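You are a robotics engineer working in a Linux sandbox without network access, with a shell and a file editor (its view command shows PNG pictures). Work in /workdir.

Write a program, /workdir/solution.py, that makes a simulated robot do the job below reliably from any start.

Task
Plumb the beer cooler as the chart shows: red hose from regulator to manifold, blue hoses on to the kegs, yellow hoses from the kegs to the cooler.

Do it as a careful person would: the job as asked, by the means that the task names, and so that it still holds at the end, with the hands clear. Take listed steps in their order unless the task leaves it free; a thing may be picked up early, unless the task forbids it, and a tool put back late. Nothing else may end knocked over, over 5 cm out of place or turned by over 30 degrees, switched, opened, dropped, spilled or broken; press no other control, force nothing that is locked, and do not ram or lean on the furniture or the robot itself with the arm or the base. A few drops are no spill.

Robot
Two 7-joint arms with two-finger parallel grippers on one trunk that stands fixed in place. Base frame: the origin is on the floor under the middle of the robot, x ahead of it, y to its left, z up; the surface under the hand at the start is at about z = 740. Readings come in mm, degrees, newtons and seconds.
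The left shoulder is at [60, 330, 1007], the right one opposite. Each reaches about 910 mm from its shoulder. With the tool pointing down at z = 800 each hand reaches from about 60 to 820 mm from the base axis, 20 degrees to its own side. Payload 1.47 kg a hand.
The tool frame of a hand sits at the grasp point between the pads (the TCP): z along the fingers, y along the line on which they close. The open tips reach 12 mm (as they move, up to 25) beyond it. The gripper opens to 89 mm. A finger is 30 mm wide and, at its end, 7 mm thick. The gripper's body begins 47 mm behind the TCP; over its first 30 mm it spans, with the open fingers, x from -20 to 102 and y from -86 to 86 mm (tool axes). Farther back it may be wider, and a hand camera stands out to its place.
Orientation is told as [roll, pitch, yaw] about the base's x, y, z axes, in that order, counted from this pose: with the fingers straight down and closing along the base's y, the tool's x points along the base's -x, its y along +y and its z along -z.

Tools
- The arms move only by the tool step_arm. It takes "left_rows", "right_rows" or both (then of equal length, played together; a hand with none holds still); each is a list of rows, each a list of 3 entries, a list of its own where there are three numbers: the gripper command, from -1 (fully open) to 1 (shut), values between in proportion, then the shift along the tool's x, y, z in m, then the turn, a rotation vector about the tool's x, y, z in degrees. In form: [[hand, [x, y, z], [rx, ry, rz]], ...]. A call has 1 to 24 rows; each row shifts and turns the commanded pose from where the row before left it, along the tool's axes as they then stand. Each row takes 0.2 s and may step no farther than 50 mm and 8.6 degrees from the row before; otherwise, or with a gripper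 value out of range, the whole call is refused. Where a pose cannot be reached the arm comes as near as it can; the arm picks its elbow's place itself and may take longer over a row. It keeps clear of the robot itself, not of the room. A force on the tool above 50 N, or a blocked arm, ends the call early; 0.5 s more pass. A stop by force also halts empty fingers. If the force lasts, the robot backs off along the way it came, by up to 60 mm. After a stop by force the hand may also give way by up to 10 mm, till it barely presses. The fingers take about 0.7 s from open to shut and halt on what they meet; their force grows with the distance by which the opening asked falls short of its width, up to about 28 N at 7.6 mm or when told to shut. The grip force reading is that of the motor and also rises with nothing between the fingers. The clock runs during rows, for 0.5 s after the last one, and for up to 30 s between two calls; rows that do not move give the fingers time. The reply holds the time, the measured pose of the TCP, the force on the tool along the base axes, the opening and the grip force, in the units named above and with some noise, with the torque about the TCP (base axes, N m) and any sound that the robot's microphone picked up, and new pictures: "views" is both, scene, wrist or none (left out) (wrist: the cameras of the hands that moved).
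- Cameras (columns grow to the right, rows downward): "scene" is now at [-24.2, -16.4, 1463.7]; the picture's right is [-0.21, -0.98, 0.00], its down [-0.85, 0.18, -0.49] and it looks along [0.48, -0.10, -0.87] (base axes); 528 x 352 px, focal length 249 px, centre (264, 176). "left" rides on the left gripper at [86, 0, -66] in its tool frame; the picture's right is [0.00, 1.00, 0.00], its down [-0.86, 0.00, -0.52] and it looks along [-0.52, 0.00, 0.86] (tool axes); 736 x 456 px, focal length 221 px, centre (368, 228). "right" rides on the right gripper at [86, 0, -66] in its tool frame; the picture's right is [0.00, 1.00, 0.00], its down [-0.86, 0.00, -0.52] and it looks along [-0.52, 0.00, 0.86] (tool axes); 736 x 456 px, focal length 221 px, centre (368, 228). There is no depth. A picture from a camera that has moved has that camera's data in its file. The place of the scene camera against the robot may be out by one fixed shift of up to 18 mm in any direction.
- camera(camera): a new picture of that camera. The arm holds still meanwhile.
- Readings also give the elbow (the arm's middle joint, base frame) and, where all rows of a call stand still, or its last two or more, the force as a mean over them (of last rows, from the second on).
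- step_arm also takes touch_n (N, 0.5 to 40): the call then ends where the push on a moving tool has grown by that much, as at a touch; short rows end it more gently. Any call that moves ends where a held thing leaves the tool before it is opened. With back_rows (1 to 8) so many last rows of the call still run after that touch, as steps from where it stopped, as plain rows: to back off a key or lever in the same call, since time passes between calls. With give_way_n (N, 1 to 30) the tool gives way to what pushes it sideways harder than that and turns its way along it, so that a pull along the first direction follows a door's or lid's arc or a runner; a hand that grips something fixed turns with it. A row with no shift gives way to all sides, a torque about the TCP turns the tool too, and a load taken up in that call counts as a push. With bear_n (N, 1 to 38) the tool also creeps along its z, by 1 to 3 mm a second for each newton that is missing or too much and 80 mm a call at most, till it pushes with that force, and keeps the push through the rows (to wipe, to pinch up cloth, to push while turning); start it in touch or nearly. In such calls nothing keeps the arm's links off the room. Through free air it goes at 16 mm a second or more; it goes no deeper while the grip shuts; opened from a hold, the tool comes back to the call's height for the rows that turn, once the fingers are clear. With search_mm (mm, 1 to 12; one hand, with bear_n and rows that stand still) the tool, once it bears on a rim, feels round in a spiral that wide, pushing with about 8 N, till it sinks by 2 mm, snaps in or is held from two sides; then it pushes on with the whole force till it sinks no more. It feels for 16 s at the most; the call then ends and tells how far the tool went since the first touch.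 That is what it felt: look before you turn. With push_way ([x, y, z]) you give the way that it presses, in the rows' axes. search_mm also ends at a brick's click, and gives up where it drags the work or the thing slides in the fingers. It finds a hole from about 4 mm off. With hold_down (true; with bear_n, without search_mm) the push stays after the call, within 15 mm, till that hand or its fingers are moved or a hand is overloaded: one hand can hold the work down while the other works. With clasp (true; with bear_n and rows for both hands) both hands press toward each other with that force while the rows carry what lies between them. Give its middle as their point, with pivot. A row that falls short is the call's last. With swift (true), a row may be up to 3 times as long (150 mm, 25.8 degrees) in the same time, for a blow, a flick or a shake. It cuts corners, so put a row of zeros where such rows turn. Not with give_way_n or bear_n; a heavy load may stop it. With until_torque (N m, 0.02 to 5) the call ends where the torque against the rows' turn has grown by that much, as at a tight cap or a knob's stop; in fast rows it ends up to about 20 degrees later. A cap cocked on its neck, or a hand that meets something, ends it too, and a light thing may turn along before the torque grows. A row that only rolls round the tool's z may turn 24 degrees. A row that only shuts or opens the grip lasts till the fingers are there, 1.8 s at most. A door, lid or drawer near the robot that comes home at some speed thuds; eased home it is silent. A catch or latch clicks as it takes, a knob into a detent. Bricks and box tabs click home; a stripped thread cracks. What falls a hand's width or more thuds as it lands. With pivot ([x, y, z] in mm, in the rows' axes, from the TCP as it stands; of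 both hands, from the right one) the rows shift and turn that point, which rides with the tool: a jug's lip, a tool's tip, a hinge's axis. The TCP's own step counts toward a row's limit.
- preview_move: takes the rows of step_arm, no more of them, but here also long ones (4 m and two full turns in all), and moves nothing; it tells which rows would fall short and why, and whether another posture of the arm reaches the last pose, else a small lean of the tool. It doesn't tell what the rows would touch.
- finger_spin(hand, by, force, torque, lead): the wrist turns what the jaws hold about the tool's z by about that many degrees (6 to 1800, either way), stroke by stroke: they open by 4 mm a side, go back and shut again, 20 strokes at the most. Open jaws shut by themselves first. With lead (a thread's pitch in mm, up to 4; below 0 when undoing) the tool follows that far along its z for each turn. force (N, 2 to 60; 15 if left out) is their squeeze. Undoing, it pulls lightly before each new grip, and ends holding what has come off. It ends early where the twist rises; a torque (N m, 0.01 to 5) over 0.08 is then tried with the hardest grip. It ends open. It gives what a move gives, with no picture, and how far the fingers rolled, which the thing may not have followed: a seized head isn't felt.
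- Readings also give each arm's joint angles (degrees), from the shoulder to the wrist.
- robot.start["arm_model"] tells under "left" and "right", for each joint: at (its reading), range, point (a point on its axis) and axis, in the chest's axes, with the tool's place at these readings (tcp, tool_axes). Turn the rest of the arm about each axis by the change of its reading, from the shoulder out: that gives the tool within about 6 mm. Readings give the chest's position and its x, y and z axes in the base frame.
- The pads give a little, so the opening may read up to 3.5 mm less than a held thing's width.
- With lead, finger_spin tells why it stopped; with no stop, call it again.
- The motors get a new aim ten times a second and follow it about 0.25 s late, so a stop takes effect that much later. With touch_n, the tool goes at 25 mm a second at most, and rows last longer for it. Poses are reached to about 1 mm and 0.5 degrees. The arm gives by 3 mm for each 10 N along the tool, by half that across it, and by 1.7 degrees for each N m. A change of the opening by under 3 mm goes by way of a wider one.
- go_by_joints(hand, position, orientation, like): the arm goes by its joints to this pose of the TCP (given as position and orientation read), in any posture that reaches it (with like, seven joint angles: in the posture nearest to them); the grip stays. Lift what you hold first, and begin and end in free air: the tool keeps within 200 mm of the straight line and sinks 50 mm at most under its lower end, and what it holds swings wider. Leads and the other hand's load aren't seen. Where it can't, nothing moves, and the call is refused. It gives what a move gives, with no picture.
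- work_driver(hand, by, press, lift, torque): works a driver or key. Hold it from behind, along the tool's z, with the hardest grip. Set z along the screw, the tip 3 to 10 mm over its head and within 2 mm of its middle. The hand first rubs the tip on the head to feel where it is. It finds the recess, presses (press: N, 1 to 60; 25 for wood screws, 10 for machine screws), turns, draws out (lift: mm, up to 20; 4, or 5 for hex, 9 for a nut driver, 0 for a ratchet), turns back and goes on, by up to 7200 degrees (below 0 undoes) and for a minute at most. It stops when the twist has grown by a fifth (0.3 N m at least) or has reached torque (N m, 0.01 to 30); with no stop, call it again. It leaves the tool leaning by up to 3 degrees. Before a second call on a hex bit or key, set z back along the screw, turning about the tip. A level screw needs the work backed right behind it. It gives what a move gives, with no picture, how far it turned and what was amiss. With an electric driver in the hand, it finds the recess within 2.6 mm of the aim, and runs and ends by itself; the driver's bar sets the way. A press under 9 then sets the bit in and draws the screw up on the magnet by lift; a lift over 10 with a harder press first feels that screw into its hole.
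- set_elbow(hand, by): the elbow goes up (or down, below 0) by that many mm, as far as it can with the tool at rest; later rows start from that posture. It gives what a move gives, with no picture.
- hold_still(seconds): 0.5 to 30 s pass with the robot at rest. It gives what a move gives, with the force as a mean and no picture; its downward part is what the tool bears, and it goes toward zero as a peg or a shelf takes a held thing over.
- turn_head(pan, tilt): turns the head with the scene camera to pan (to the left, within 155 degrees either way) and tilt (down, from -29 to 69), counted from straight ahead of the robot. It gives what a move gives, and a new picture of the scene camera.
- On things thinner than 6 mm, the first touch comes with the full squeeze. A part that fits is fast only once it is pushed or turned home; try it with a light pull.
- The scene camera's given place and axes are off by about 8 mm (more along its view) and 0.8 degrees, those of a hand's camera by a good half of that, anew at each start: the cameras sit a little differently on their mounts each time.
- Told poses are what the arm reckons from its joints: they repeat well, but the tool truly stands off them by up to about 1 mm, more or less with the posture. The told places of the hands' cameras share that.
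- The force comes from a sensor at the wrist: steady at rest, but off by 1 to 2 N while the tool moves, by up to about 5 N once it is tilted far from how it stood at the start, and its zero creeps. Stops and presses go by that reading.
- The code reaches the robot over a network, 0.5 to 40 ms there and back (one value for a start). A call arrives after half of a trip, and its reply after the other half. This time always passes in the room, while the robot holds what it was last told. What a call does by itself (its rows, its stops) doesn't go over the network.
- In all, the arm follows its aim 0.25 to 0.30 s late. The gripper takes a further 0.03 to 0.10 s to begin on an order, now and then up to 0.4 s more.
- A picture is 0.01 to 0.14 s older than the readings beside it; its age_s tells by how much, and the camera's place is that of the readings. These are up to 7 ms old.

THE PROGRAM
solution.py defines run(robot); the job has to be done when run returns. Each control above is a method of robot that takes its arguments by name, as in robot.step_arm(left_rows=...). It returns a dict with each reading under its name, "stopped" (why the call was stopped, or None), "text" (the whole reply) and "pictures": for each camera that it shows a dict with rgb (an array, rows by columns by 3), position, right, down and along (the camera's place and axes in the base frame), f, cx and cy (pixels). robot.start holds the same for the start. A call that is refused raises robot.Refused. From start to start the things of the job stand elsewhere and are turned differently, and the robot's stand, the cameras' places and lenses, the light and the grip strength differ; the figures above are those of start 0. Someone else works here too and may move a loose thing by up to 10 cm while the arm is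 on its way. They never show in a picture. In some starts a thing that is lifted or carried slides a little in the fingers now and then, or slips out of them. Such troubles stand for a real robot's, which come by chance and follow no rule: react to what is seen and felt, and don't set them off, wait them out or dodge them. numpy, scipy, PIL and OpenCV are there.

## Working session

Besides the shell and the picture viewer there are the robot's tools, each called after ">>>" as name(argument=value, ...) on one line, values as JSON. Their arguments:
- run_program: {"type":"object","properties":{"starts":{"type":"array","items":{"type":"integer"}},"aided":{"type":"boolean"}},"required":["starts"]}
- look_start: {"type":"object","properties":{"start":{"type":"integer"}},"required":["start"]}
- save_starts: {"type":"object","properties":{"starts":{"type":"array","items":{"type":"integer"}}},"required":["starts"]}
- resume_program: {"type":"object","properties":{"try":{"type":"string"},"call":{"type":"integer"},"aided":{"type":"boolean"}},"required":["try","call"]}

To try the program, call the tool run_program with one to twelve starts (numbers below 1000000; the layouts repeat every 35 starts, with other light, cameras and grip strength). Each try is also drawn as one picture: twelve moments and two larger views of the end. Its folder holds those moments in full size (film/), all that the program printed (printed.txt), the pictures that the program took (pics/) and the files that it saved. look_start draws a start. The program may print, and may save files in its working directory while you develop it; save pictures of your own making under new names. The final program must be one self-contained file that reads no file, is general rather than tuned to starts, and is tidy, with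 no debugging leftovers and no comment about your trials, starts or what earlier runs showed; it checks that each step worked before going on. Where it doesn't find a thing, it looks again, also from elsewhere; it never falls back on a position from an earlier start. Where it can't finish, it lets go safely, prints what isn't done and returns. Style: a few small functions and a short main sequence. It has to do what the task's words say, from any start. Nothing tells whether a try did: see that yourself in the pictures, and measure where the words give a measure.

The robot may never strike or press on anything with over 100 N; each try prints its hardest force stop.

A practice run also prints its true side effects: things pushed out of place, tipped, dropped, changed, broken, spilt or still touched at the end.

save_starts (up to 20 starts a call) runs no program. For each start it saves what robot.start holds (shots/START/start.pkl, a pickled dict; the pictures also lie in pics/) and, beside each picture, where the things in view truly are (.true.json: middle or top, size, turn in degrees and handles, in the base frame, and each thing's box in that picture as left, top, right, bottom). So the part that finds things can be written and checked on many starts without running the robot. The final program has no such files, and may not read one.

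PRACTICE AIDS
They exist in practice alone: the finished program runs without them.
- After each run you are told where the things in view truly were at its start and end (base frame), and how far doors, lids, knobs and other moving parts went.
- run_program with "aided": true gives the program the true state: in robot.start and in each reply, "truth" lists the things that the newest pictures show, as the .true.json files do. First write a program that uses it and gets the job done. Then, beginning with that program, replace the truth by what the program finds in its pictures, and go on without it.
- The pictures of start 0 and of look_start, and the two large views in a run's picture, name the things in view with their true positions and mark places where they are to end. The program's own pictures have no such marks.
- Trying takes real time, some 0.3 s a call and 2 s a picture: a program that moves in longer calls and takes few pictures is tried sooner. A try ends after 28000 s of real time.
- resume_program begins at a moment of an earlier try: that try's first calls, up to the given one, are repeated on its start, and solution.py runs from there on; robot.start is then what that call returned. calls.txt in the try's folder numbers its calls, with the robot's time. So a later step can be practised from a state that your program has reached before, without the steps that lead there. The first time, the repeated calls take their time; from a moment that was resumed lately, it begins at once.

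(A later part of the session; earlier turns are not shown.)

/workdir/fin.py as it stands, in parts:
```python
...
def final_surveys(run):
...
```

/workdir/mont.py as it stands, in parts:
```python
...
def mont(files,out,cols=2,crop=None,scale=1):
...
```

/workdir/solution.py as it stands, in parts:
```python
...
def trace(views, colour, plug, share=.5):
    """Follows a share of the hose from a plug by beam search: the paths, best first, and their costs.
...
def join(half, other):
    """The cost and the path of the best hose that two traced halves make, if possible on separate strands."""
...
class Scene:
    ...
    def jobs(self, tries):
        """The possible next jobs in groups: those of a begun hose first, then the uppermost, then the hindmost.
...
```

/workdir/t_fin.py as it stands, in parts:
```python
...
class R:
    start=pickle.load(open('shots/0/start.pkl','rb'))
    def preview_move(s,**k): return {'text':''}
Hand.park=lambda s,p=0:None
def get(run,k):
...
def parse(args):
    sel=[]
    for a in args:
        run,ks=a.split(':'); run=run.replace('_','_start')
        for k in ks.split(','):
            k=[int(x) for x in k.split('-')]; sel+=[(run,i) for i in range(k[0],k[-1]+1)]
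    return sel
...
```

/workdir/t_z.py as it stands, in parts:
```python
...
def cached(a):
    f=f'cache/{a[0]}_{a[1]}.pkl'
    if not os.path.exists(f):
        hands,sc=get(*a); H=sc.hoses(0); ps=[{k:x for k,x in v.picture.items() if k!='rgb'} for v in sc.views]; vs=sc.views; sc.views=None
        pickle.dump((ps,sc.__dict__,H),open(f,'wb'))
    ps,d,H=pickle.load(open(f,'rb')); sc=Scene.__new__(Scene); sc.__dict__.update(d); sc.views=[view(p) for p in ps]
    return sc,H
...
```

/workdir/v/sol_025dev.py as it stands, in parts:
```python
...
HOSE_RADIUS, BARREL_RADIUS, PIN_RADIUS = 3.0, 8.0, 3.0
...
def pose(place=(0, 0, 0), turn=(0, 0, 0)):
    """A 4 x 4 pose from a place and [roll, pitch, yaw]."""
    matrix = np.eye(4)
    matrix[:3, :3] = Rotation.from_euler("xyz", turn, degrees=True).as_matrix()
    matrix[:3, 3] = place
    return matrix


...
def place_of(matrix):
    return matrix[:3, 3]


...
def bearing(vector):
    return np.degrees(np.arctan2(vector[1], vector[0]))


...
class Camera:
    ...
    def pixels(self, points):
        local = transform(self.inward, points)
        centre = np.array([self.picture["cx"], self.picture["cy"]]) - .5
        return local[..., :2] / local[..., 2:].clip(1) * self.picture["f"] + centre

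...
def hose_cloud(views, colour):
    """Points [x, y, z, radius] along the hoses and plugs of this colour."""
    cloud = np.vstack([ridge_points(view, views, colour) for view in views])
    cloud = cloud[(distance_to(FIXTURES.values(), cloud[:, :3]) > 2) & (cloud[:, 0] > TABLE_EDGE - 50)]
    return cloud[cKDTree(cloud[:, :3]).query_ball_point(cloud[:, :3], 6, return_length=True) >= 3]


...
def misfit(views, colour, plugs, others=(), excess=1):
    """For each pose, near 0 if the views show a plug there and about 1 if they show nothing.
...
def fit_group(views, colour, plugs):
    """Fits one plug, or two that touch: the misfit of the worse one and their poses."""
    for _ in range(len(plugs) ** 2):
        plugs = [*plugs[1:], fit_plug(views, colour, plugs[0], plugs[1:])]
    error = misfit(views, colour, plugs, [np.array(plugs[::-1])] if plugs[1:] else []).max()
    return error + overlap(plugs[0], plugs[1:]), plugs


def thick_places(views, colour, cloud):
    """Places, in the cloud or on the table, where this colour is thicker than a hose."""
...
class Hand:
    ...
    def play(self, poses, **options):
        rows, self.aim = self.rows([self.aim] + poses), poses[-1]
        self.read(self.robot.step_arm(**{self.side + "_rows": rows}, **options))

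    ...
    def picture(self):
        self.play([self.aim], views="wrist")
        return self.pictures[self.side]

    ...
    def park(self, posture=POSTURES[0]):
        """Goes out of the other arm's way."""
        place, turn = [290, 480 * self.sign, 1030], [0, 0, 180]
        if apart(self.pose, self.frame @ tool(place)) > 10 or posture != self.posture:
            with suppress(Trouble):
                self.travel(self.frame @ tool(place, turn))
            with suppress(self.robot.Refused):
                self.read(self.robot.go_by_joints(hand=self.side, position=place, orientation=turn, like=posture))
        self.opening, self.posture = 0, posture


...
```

View /workdir/v/m.png

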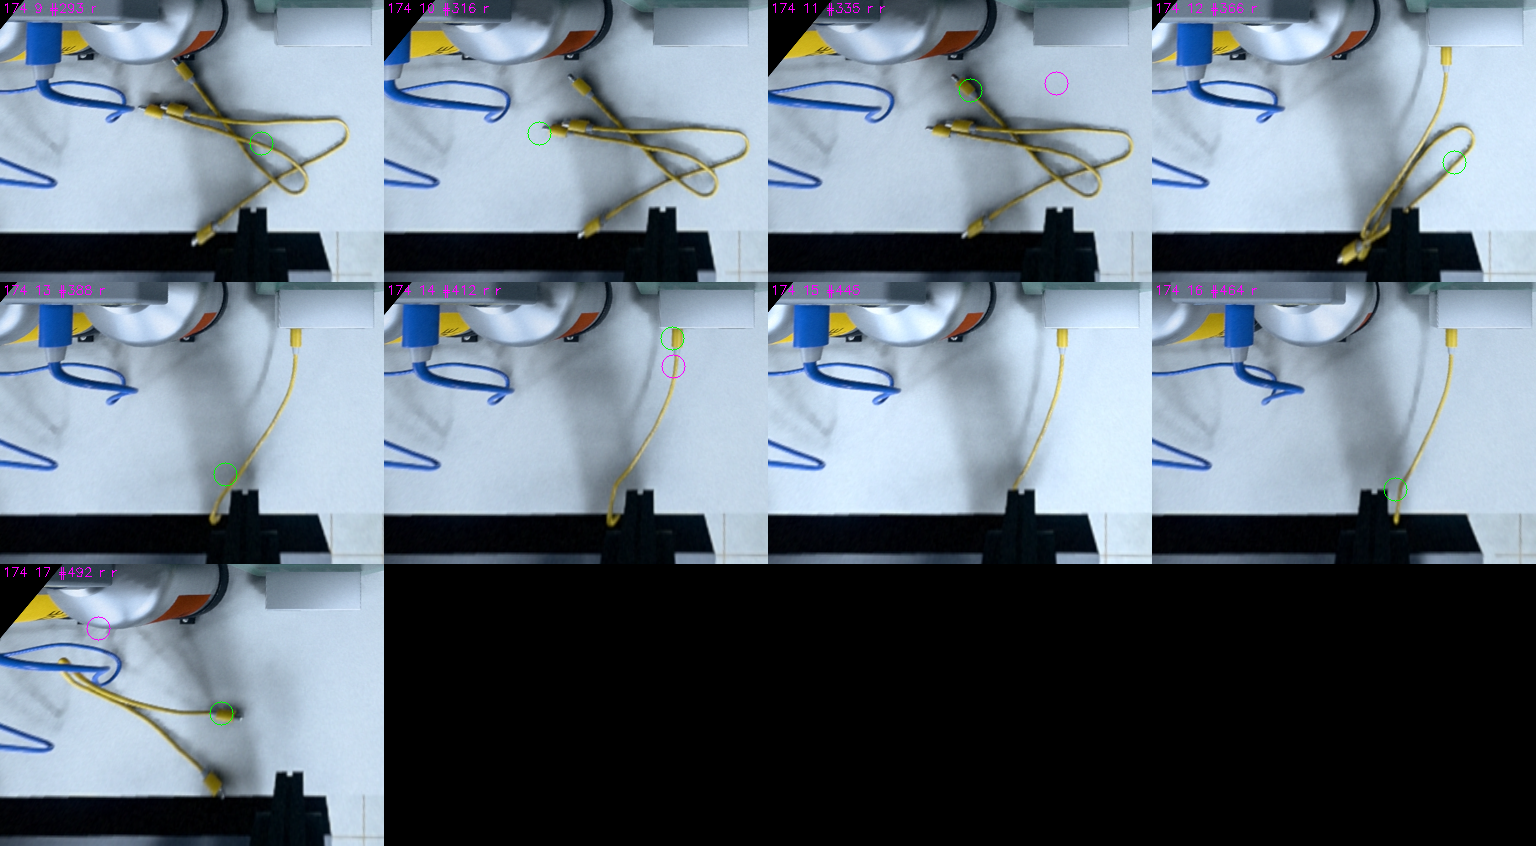

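```bash
cd /workdir && OMP_NUM_THREADS=1 python3 t_pl.py 028_174:9,10,11,12 2>&1 | tail -5; cp v/m.png v/m1.png; grep -n "^==\|TROUBLE" runs/025_start139/log.txt | grep yellow | cut -c1-190
```

```text
376:== right yellow cooler 1 DRAG <-169.5 -296.9 7.7|0.0 0.0 71.4> 6.00 <0.0 0.0 17.3|0.0 0.0 180.0> 20 28 layer 1 <-181.1 -340.8 55.0|0.0 0.0 -98.1>
407:== right yellow cooler 1 DRAG <-146.1 -156.7 8.0|0.0 0.0 82.9> 6.00 <33.5 7.2 19.7|20.0 0.0 180.0> 16 0 layer 1 <-187.8 -69.0 57.7|20.0 -0.0 -86.3>
447:== right yellow cooler 1 INSERT <-177.6 -103.1 8.0|0.0 0.0 87.9> 16.00 <-10.1 0.0 19.8|0.0 -9.0 0.0> 28 0 layer 1 <-24.1 -341.0 69.8|0.0 -9.0 0.0>
486:== right yellow keg 1 BIERE INSERT <-143.8 -298.0 8.0|0.0 -0.0 -23.2> 16.00 <-7.0 -5.2 20.9|-14.0 0.0 180.0> 28 0 layer 0 <7.0 -24.0 209.5|0.0 0.0 180.0>
528:== right yellow keg 2 BIERE INSERT <-296.7 -216.7 8.0|0.0 -0.0 115.5> 16.00 <-7.0 0.0 18.5|0.0 0.0 0.0> 28 0 layer 0 <7.0 -194.0 206.5|0.0 0.0 0.0>
574:== right yellow cooler 2 INSERT <-231.2 -418.6 8.0|0.0 0.0 -105.3> 16.00 <-10.1 0.0 19.8|0.0 -9.0 0.0> 28 0 layer 0 <-24.1 -409.0 69.8|0.0 -9.0 0.0>
```

View /workdir/v/m1.png

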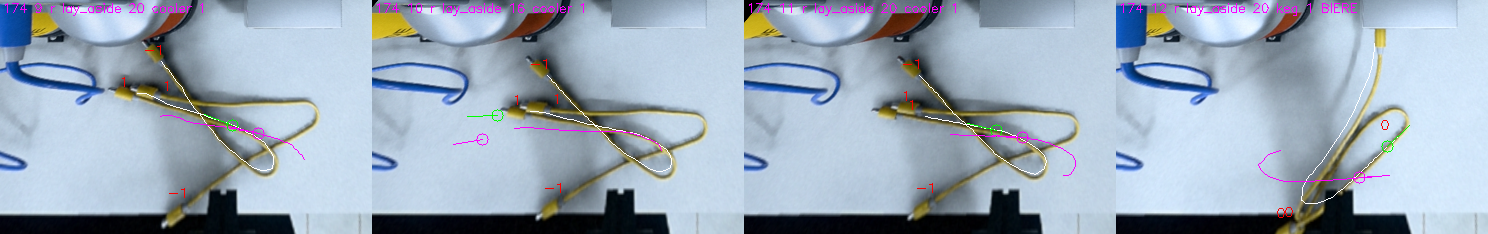

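```bash
cd /workdir && cat t_z.py | head -40; cat > t_st.py <<'E'
# stability of jobs() over random seeds
from t_z import *
import solution as S
def one(a):
    a,seed=a
    sc,H=cached(a)
    g=trace.__globals__; g['RANDOM']=np.random.default_rng(seed)
    J=sc.jobs(int(os.environ.get('F',0)))
    return f'{a[0][4:]}:{a[1]} '+' | '.join(' '.join(f'({j.plug[0,3]:.0f},{j.plug[1,3]:.0f}){j.layer:+d}' if j.plug is not None else f'None{j.layer:+d}' for j in G)+f'>({G[0].path[-1][0]:.0f},{G[0].path[-1][1]:.0f})' for G in J)
if __name__=='__main__':
    sel=parse(sys.argv[1:]); N=int(os.environ.get('N',8))
    print('\n'.join(Pool(2).map(one,[(a,s) for a in sel for s in range(N)],1)))
E
time OMP_NUM_THREADS=1 python3 t_st.py 028_174:11
```

```text
from t_fin import *
def cached(a):
    f=f'cache/{a[0]}_{a[1]}.pkl'
    if not os.path.exists(f):
        hands,sc=get(*a); H=sc.hoses(0); ps=[{k:x for k,x in v.picture.items() if k!='rgb'} for v in sc.views]; vs=sc.views; sc.views=None
        pickle.dump((ps,sc.__dict__,H),open(f,'wb'))
    ps,d,H=pickle.load(open(f,'rb')); sc=Scene.__new__(Scene); sc.__dict__.update(d); sc.views=[view(p) for p in ps]
    return sc,H
def heights_(views,colour,path):
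    side=unit(np.cross(np.gradient(path,axis=0),(0,0,1))); zs=np.arange(0,24,.5)
    pts=(path*(1,1,0))[:,None,None]+side[:,None,None]*np.arange(-5,5.1,.5)[:,None,None]+zs[:,None]*(0,0,1)
    num=den=0
    for v in views:
        w=v.sample(v.known[colour],path[None])[0][:,None,None]>.9
        num=num+w*v.sample(cv2.GaussianBlur(v.tint[colour],(0,0),1.5),pts)
    from scipy.ndimage import gaussian_filter1d
    return zs[gaussian_filter1d(num.max(1),1.5,axis=0).argmax(1)]
def one(a):
    sc,H=cached(a); col=sc.colour; H=sc.hoses(0)
    s=.95; y1=-40 if col=='yellow' else 440; im=top(sc.views[0 if col=='yellow' else 3],y1=y1,y0=y1-440,x0=-330,x1=-20,s=s).copy(); px=lambda p:(int((y1-p[1])*s),int((-20-p[0])*s))
    pts=[]
    for plug,mate,path in H:
        z=heights_(sc.views,col,path); pts+=[(h,*p[:2]) for p,h in zip(path,z)]
        cv2.polylines(im,[np.array([px(p) for p in path])],False,(255,255,255),1)
    for h,*p in sorted(pts):
        c=cv2.applyColorMap(np.uint8([[np.clip(h/13*255,0,255)]]),cv2.COLORMAP_JET)[0,0,::-1]
        cv2.circle(im,px(p),3,c.tolist(),-1)
    cv2.putText(im,f'{a[0][9:]} {a[1]}',(2,12),0,.42,(255,0,255),1)
    return im
if __name__=='__main__':
    sel=parse(sys.argv[1:]); mont(Pool(2).map(one,sel,1),'v/m.png',min(4,len(sel)))
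start174:11 (-140,-157)+1>(-86,-203) | (-139,-185)+1>(-293,-226) | (-73,-190)-1>(-156,-212) | (-303,-210)-1>(-140,-203)
start174:11 (-140,-157)+1>(-86,-203) | (-139,-185)+1>(-293,-226) | (-73,-190)-1>(-154,-209) | (-303,-210)-1>(-140,-203)
start174:11 (-140,-157)+1>(-86,-203) | (-139,-185)+1>(-293,-226) | (-73,-190)-1>(-152,-208) | (-303,-210)-1>(-140,-203)
start174:11 (-140,-157)+1>(-86,-203) | (-139,-185)+1>(-293,-226) | (-73,-190)-1>(-155,-213) | (-303,-210)-1>(-140,-203)
start174:11 (-140,-157)+1>(-86,-203) | (-139,-185)+1>(-293,-226) | (-73,-190)-1>(-152,-209) | (-303,-210)-1>(-140,-203)
start174:11 (-140,-157)+1>(-86,-203) | (-139,-185)+1>(-293,-226) | (-73,-190)-1>(-156,-214) | (-303,-210)-1>(-140,-203)
start174:11 (-140,-157)+1>(-86,-203) | (-139,-185)+1>(-293,-226) | (-73,-190)-1>(-153,-208) | (-303,-210)-1>(-140,-203)
start174:11 (-140,-157)+1>(-86,-203) | (-139,-185)+1>(-293,-226) | (-73,-190)-1>(-154,-210) | (-303,-210)-1>(-140,-203)
real	0m15.337s
user	0m27.521s
sys	0m2.043s
```

```bash
cd /workdir && cat t_fin.py | head -20; cat > t_st2.py <<'E'
# stability of Scene+jobs() over random seeds
from t_z import *
def one(a):
    a,seed=a
    g=trace.__globals__; g['RANDOM']=np.random.default_rng(seed)
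    hands,sc=get(*a)
    J=sc.jobs(int(os.environ.get('F',0)))
    return f'{a[0][4:]}:{a[1]} '+' | '.join(' '.join(f'({j.plug[0,3]:.0f},{j.plug[1,3]:.0f},{bearing(j.plug[:3,0]):.0f}){j.layer:+d}' if j.plug is not None else f'None{j.layer:+d}' for j in G)+f'>({G[0].path[-1][0]:.0f},{G[0].path[-1][1]:.0f})' for G in J)
if __name__=='__main__':
    sel=parse(sys.argv[1:]); N=int(os.environ.get('N',8))
    print('\n'.join(Pool(2).map(one,[(a,s) for a in sel for s in range(N)],1)))
E
time F=2 N=10 OMP_NUM_THREADS=1 python3 t_st2.py 028_174:11; sed -n 290,370p runs/028_start174/calls.txt | awk '{printf "%s %s %s; ", $1,$2,$4}' | sed 's/step_arm/s/g; s/preview_move/P/g; s/go_by_joints/G/g'; ls runs/028_start174/pics | grep png | awk -F_ '$1>285 && $1<400' | tr '\n' ' '
```

```text
# t_fin.py 024_104:12 ... : plan offline on final-run surveys
from fin import *
from multiprocessing import Pool
cv2.setNumThreads(1)
exec(open('p3_hand.py').read()+open('p4_act.py').read())
def note(*a):
    if os.environ.get('N'): print(*[place_of(x) if isinstance(x,np.ndarray) and x.shape==(4,4) else x for x in a])
class R:
    start=pickle.load(open('shots/0/start.pkl','rb'))
    def preview_move(s,**k): return {'text':''}
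Hand.park=lambda s,p=0:None
def get(run,k):
    if os.path.exists(f'runs/{run}/log.txt'):
        P=pics(run); t=open(f'runs/{run}/log.txt').read().split('SURVEY')[1:][k]
        ps=[P[int(n)] for n in re.findall(r'V(\d+)',t.split('\n')[0])]; col=t.split()[0]
    else:
        sv=final_surveys(run)[k]; ps=sv['views']; col='yellow' if sv['colour']=='yellow' else os.environ.get('C','blue')
    vs=[view(p) for p in ps]
    done=[s for c in list(CHART)[:list(CHART).index(col)+1] for s in sockets_of(c)]
    hands=[Hand(R(),s) for s in ('left','right')]
 holds keg 1 BIERE [ 5.87 -1.02 -0.17] [0.87]
 holds cooler 1 [-0.92  2.01 -0.08] [0.91]
 holds keg 2 BIERE [ 1.39  0.11 -0.04] [0.87]
 holds cooler 2 [-0.72  1.79 -0.04] [0.91]
 costs {(0, 1): 14, (0, 2): 39, (0, 3): 12, (1, 2): 50, (1, 3): 7, (2, 3): 45} [(0, 2), (1, 3)]
 holds keg 1 BIERE [ 5.87 -1.02 -0.17] [0.87]
 holds cooler 1 [-0.92  2.01 -0.08] [0.91]
 holds keg 2 BIERE [ 1.39  0.11 -0.04] [0.87]
 holds cooler 2 [-0.72  1.79 -0.04] [0.91]
 costs {(0, 1): 13, (0, 2): 35, (0, 3): 12, (1, 2): 44, (1, 3): 7, (2, 3): 38} [(0, 2), (1, 3)]
 holds keg 1 BIERE [ 5.87 -1.02 -0.17] [0.87]
 holds cooler 1 [-0.92  2.01 -0.08] [0.91]
 holds keg 2 BIERE [ 1.39  0.11 -0.04] [0.87]
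 holds cooler 2 [-0.72  1.79 -0.04] [0.91]
 costs {(0, 1): 13, (0, 2): 36, (0, 3): 11, (1, 2): 45, (1, 3): 7, (2, 3): 40} [(0, 2), (1, 3)]
 holds keg 1 BIERE [ 5.87 -1.02 -0.17] [0.87]
 holds cooler 1 [-0.92  2.01 -0.08] [0.91]
 holds keg 2 BIERE [ 1.39  0.11 -0.04] [0.87]
 holds cooler 2 [-0.72  1.79 -0.04] [0.91]
 costs {(0, 1): 13, (0, 2): 55, (0, 3): 11, (1, 2): 55, (1, 3): 7, (2, 3): 55} [(0, 2), (1, 3)]
 holds keg 1 BIERE [ 5.87 -1.02 -0.17] [0.87]
 holds cooler 1 [-0.92  2.01 -0.08] [0.91]
 holds keg 2 BIERE [ 1.39  0.11 -0.04] [0.87]
 holds cooler 2 [-0.72  1.79 -0.04] [0.91]
 costs {(0, 1): 13, (0, 2): 38, (0, 3): 11, (1, 2): 50, (1, 3): 7, (2, 3): 45} [(0, 2), (1, 3)]
 holds keg 1 BIERE [ 5.87 -1.02 -0.17] [0.87]
 holds cooler 1 [-0.92  2.01 -0.08] [0.91]
 holds keg 2 BIERE [ 1.39  0.11 -0.04] [0.87]
 holds cooler 2 [-0.72  1.79 -0.04] [0.91]
 costs {(0, 1): 14, (0, 2): 55, (0, 3): 12, (1, 2): 55, (1, 3): 8, (2, 3): 55} [(0, 2), (1, 3)]
 holds keg 1 BIERE [ 5.87 -1.02 -0.17] [0.87]
 holds cooler 1 [-0.92  2.01 -0.08] [0.91]
 holds keg 2 BIERE [ 1.39  0.11 -0.04] [0.87]
 holds cooler 2 [-0.72  1.79 -0.04] [0.91]
 costs {(0, 1): 13, (0, 2): 55, (0, 3): 11, (1, 2): 55, (1, 3): 7, (2, 3): 55} [(0, 2), (1, 3)]
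 holds keg 1 BIERE [ 5.87 -1.02 -0.17] [0.87]
 holds cooler 1 [-0.92  2.01 -0.08] [0.91]
 holds keg 2 BIERE [ 1.39  0.11 -0.04] [0.87]
 holds cooler 2 [-0.72  1.79 -0.04] [0.91]
 costs {(0, 1): 13, (0, 2): 44, (0, 3): 12, (1, 2): 45, (1, 3): 7, (2, 3): 43} [(0, 2), (1, 3)]
 holds keg 1 BIERE [ 5.87 -1.02 -0.17] [0.87]
 holds cooler 1 [-0.92  2.01 -0.08] [0.91]
 holds keg 2 BIERE [ 1.39  0.11 -0.04] [0.87]
 holds cooler 2 [-0.72  1.79 -0.04] [0.91]
 costs {(0, 1): 13, (0, 2): 39, (0, 3): 11, (1, 2): 42, (1, 3): 7, (2, 3): 39} [(0, 2), (1, 3)]
 holds keg 1 BIERE [ 5.87 -1.02 -0.17] [0.87]
 holds cooler 1 [-0.92  2.01 -0.08] [0.91]
 holds keg 2 BIERE [ 1.39  0.11 -0.04] [0.87]
 holds cooler 2 [-0.72  1.79 -0.04] [0.91]
 costs {(0, 1): 13, (0, 2): 38, (0, 3): 11, (1, 2): 50, (1, 3): 7, (2, 3): 44} [(0, 2), (1, 3)]
start174:11 (-139,-185,86)+1>(-293,-226) | (-142,-152,12)+0>(-86,-203) | (-73,-190,44)-1>(-152,-154) | (-303,-210,124)-1>(-140,-203)
start174:11 (-142,-152,12)+1>(-86,-203) | (-139,-185,86)+1>(-293,-226) | (-73,-190,44)-1>(-154,-208) | (-303,-210,124)-1>(-140,-203)
start174:11 (-139,-185,86)+1>(-293,-226) | (-142,-152,12)+0>(-86,-203) | (-73,-190,44)-1>(-152,-154) | (-303,-210,124)-1>(-140,-203)
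start174:11 (-140,-157,-167)+1>(-86,-203) | (-139,-185,86)+1>(-293,-226) | (-73,-190,44)-1>(-156,-212) | (-303,-210,124)-1>(-140,-203)
start174:11 (-139,-185,86)+1>(-293,-226) | (-142,-152,12)+0>(-86,-203) | (-73,-190,44)-1>(-152,-154) | (-303,-210,124)-1>(-140,-203)
start174:11 (-142,-152,12)+1>(-86,-203) | (-139,-185,86)+1>(-293,-226) | (-73,-190,44)-1>(-154,-212) | (-303,-210,124)-1>(-140,-203)
start174:11 (-142,-152,12)+1>(-86,-203) | (-139,-185,86)+1>(-293,-226) | (-73,-190,44)-1>(-153,-211) | (-303,-210,124)-1>(-140,-203)
start174:11 (-139,-185,86)+1>(-293,-226) | (-142,-152,12)+0>(-86,-203) | (-73,-190,44)-1>(-152,-154) | (-303,-210,124)-1>(-140,-203)
start174:11 (-139,-185,86)+1>(-293,-226) | (-142,-152,12)+0>(-86,-203) | (-73,-190,44)-1>(-152,-154) | (-303,-210,124)-1>(-140,-203)
start174:11 (-139,-185,86)+1>(-293,-226) | (-142,-152,12)+0>(-86,-203) | (-73,-190,44)-1>(-152,-154) | (-303,-210,124)-1>(-140,-203)
290 797.2 s; 291 798.0 s; 292 799.8 s; 293 800.6 s; 294 829.1 s; 295 833.7 G; 296 833.8 P; 297 839.0 s; 298 839.8 s; 299 842.3 s; 300 843.5 s; 301 845.3 s; 302 846.5 s; 303 848.0 s; 304 866.6 s; 305 872.0 s; 306 873.0 s; 307 873.8 s; 308 876.3 s; 309 881.1 s; 310 882.1 s; 311 890.4 s; 312 895.8 s; 313 896.8 s; 314 901.4 G; 315 904.0 s; 316 904.8 s; 317 906.7 s; 318 907.5 s; 319 909.7 s; 320 910.5 s; 321 912.4 s; 322 913.2 s; 323 927.7 P; 324 930.9 s; 325 931.7 s; 326 934.2 s; 327 935.6 s; 328 937.4 s; 329 938.4 s; 330 943.2 s; 331 945.0 s; 332 946.0 s; 333 955.9 s; 334 959.3 s; 335 960.4 G; 336 962.8 s; 337 963.6 s; 338 965.5 s; 339 966.2 s; 340 968.5 s; 341 969.3 s; 342 971.2 s; 343 972.0 s; 344 974.8 P; 345 979.8 s; 346 980.6 s; 347 983.2 s; 348 984.2 s; 349 986.0 s; 350 986.9 s; 351 992.3 s; 352 993.7 s; 353 996.7 s; 354 999.1 s; 355 1008.9 s; 356 1014.3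 s; 357 1015.3 s; 358 1016.3 G; 359 1018.9 s; 360 1019.7 s; 361 1021.6 s; 362 1022.4 s; 363 1024.7 s; 364 1025.5 s; 365 1027.4 s; 366 1028.1 s; 367 1036.2 s; 368 1040.7 G; 369 1040.7 P; 370 1046.1 s; 287_left.png 289_left.png 293_right.png 296_right.png 298_right.png 300_right.png 303_right.png 316_right.png 318_right.png 320_right.png 322_right.png 326_right.png 335_right.png 337_right.png 339_right.png 341_right.png 347_right.png 357_right.png 366_right.png 368_right.png 370_right.png 372_right.png 376_right.png 388_right.png 390_right.png 392_right.png 394_right.png 398_right.png 
real	1m45.904s
user	3m24.153s
sys	0m2.626s
```

```bash
cd /workdir && python3 fin.py 028_118:y0-y9,y20-y33
```

```text
(no output)
```

View /workdir/v/m.png

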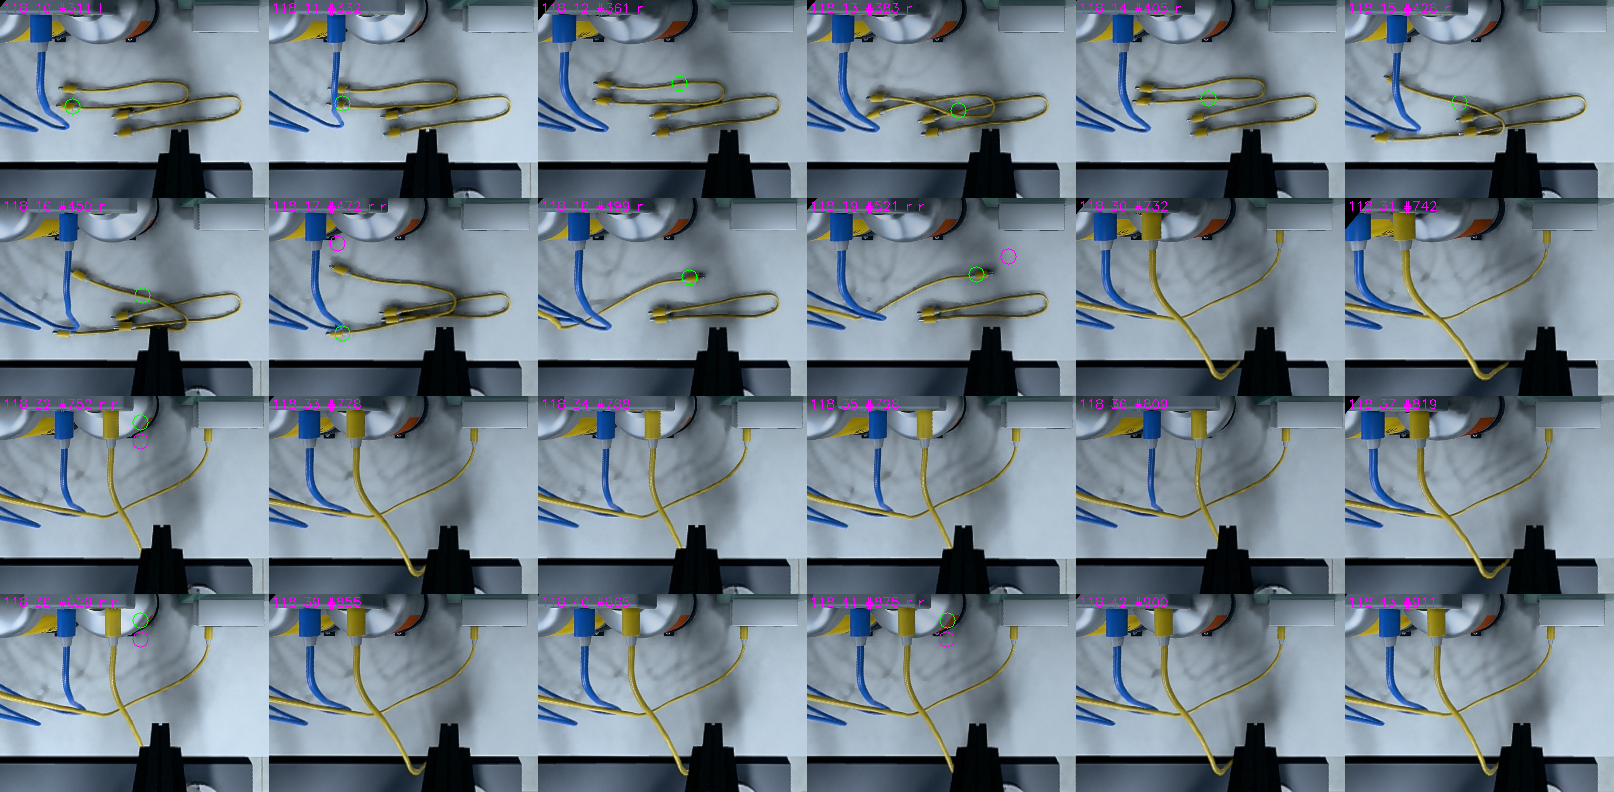

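```bash
cd /workdir && V=1 python3 fin.py 028_118:20-29,44-60; cp v/m.png v/m1.png; python3 - <<'E'
import sys; sys.argv=['x']
from fin import *
S=final_surveys('028_start118')
ims=[np.array(Image.open(S[k]['views'][v]['file']).convert('RGB'))[::,::] for k,v in ((21,1),(21,2),(33,1),(33,2))]
mont(ims,'v/m2.png',2)
E
```

```text
(no output)
```

View /workdir/v/m1.png

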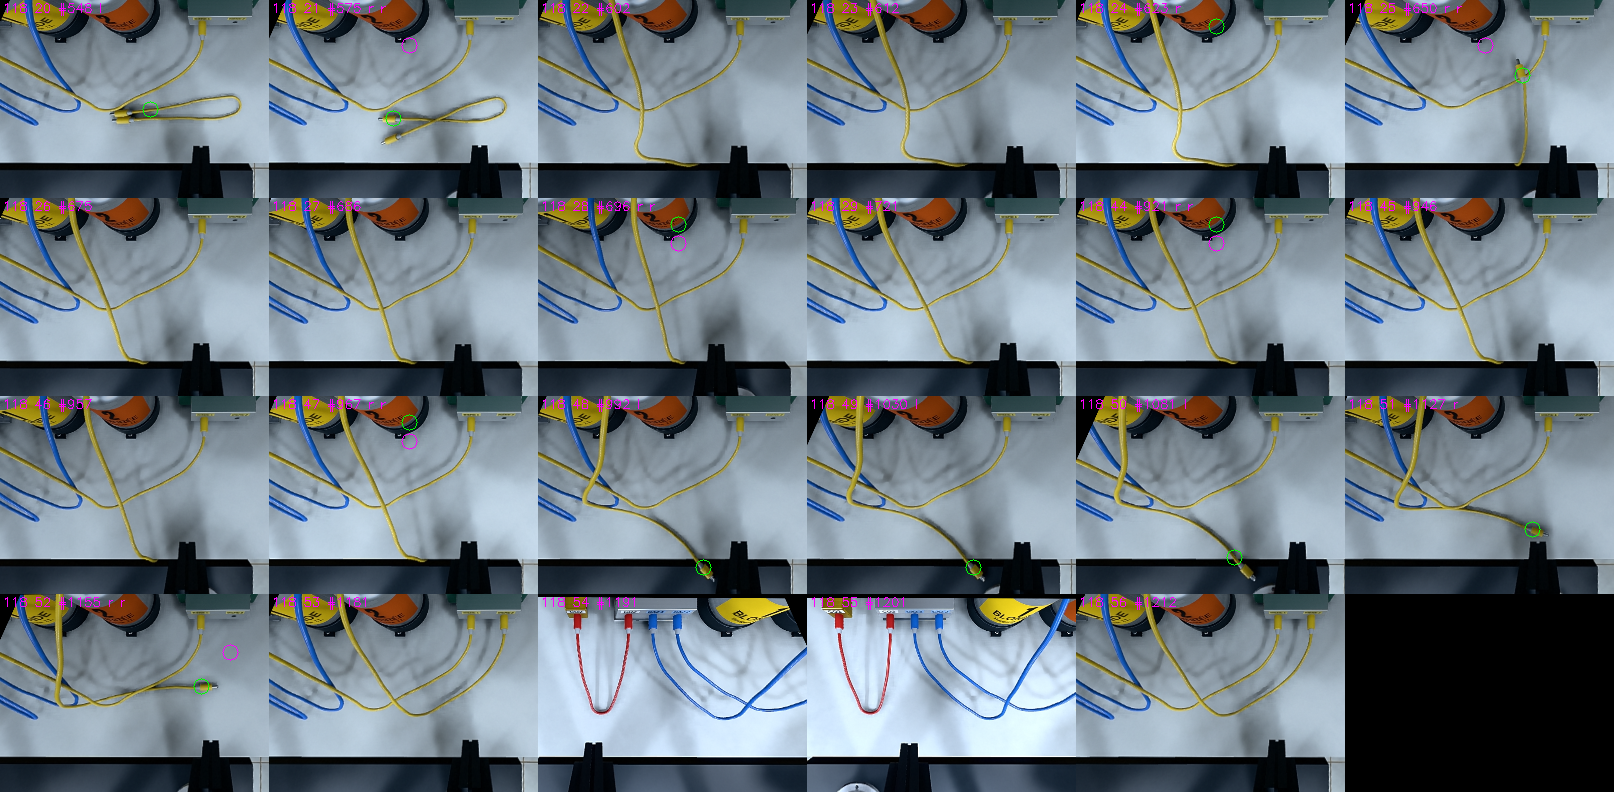

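View /workdir/v/m2.png

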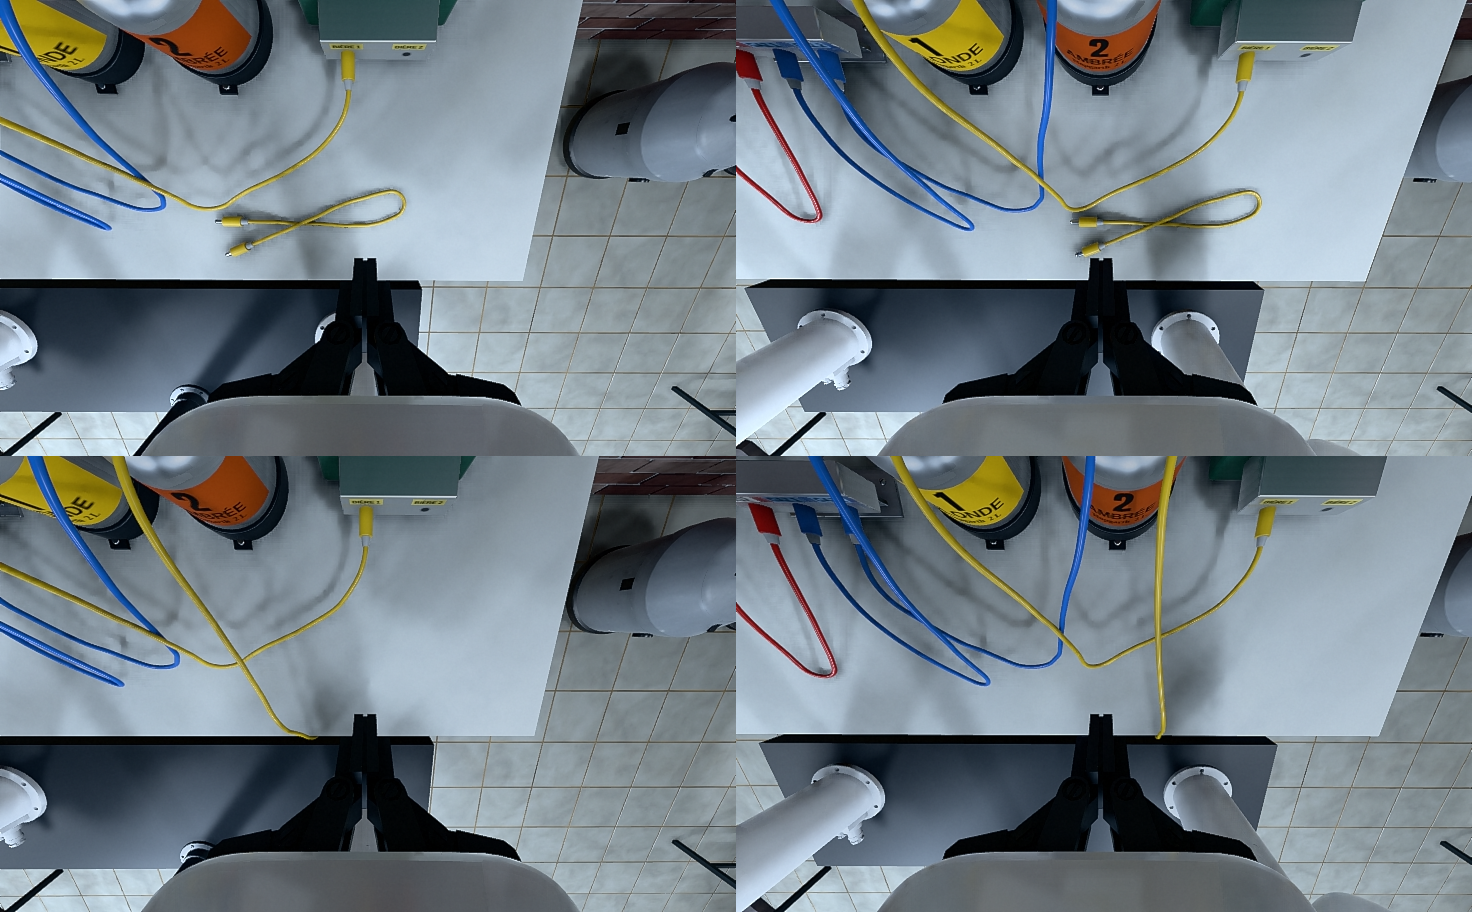

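```bash
cd /workdir && cat > t_c.py <<'E'
from t_z import *
sc,H=cached(('028_start174',11)); V=sc.views; col='yellow'
cl=hose_cloud(V,col)
turns = np.array([pose(turn=(0, pitch, yaw)) for pitch in (0, -30, 30, 60) for yaw in range(0, 360, 24)])
def d(p): return '(%.0f %.0f %.0f p%.0f y%.0f)'%(*place_of(p),-np.degrees(np.arcsin(p[2,0])),bearing(p[:3,0]))
for place in thick_places(V,col,cl):
    if abs(place[0]+140)>30: continue
    guesses=pose(place)@turns
    e,ps=fit_group(V,col,[guesses[misfit(V,col,guesses).argmin()]]); print(place.round(), '%.2f'%e,*map(d,ps))
    if .16<e<.6:
        twins = np.array([guesses @ pose((0, side * BARREL_RADIUS, 0)) for side in (-1, 1)])
        for i in misfit(V, col, twins[0], twins[1:]).argsort()[:4]:
            e,ps=fit_group(V,col,twins[:,i]); print('     %.2f'%e,*map(d,ps))
e,ps=fit_group(V,col,[pose((-142,-153,8),(0,0,83))]); print('true %.2f'%e,*map(d,ps))
ims=[]
for v in V:
    c=v.pixels(np.array([-140,-170,8])).astype(int); ims.append(cv2.resize(v.picture['rgb'][c[1]-25:c[1]+25,c[0]-45:c[0]+45],None,fx=4,fy=4,interpolation=cv2.INTER_CUBIC))
for v in V:
    c=v.pixels(np.array([-140,-170,8])).astype(int); ims.append(cv2.resize(np.dstack([np.uint8(255*v.tint[col][c[1]-25:c[1]+25,c[0]-45:c[0]+45])]*3),None,fx=4,fy=4,interpolation=cv2.INTER_NEAREST))
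mont(ims,'v/m.png',4)
E
OMP_NUM_THREADS=1 python3 t_c.py
```

```text
[-138. -189.   15.] 0.35 (-138 -186 13 p-25 y-86)
     0.45 (-131 -185 25 p66 y154) (-142 -194 21 p65 y146)
     0.38 (-133 -187 18 p34 y122) (-142 -194 13 p36 y118)
     1.43 (-140 -186 14 p-29 y-126) (-137 -195 24 p-49 y-128)
     1.38 (-140 -185 10 p-8 y-150) (-140 -191 13 p-13 y-165)
[-139. -184.    5.] 0.37 (-139 -185 12 p-20 y41)
     1.34 (-138 -190 18 p-24 y-70) (-133 -187 21 p-27 y-70)
     0.52 (-139 -191 17 p-44 y-49) (-132 -183 22 p-35 y-53)
     1.40 (-139 -189 14 p-24 y-7) (-132 -180 17 p-45 y-23)
     1.27 (-138 -186 10 p4 y87) (-143 -183 8 p3 y70)
[-144. -190.    8.] 0.40 (-140 -191 16 p-37 y-160)
     1.32 (-138 -186 10 p4 y87) (-146 -195 13 p39 y100)
     1.45 (-140 -187 15 p-31 y-149) (-139 -193 19 p-51 y-154)
     1.51 (-138 -188 21 p-57 y-149) (-141 -197 20 p-58 y-168)
     0.47 (-132 -188 25 p66 y164) (-144 -198 23 p62 y133)
[-146. -154.    8.] 0.36 (-144 -157 13 p-21 y-95)
     0.62 (-139 -155 24 p63 y163) (-142 -169 23 p63 y135)
     0.55 (-141 -157 14 p30 y117) (-147 -167 13 p41 y115)
     0.76 (-138 -155 15 p35 y151) (-137 -181 25 p44 y144)
     1.59 (-140 -151 19 p62 y-179) (-140 -159 20 p61 y170)
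[-144. -146.    8.] 0.33 (-140 -154 19 p57 y-167)
     1.52 (-146 -152 9 p-3 y56) (-148 -150 8 p0 y37)
     1.64 (-144 -148 10 p-8 y35) (-146 -146 8 p-2 y16)
     1.59 (-146 -151 9 p7 y44) (-147 -148 8 p4 y21)
     1.78 (-140 -154 16 p-37 y-14) (-140 -145 16 p-35 y-11)
[-138. -176.    8.] 0.43 (-137 -185 17 p40 y-112)
     0.48 (-141 -185 10 p-5 y20) (-139 -158 18 p-46 y7)
     0.59 (-141 -186 17 p58 y-22) (-141 -162 22 p81 y69)
     0.59 (-140 -186 12 p27 y-21) (-141 -162 12 p28 y-24)
     0.55 (-138 -187 12 p-24 y-13) (-140 -160 16 p-35 y-25)
true 0.34 (-145 -156 9 p12 y92)
```

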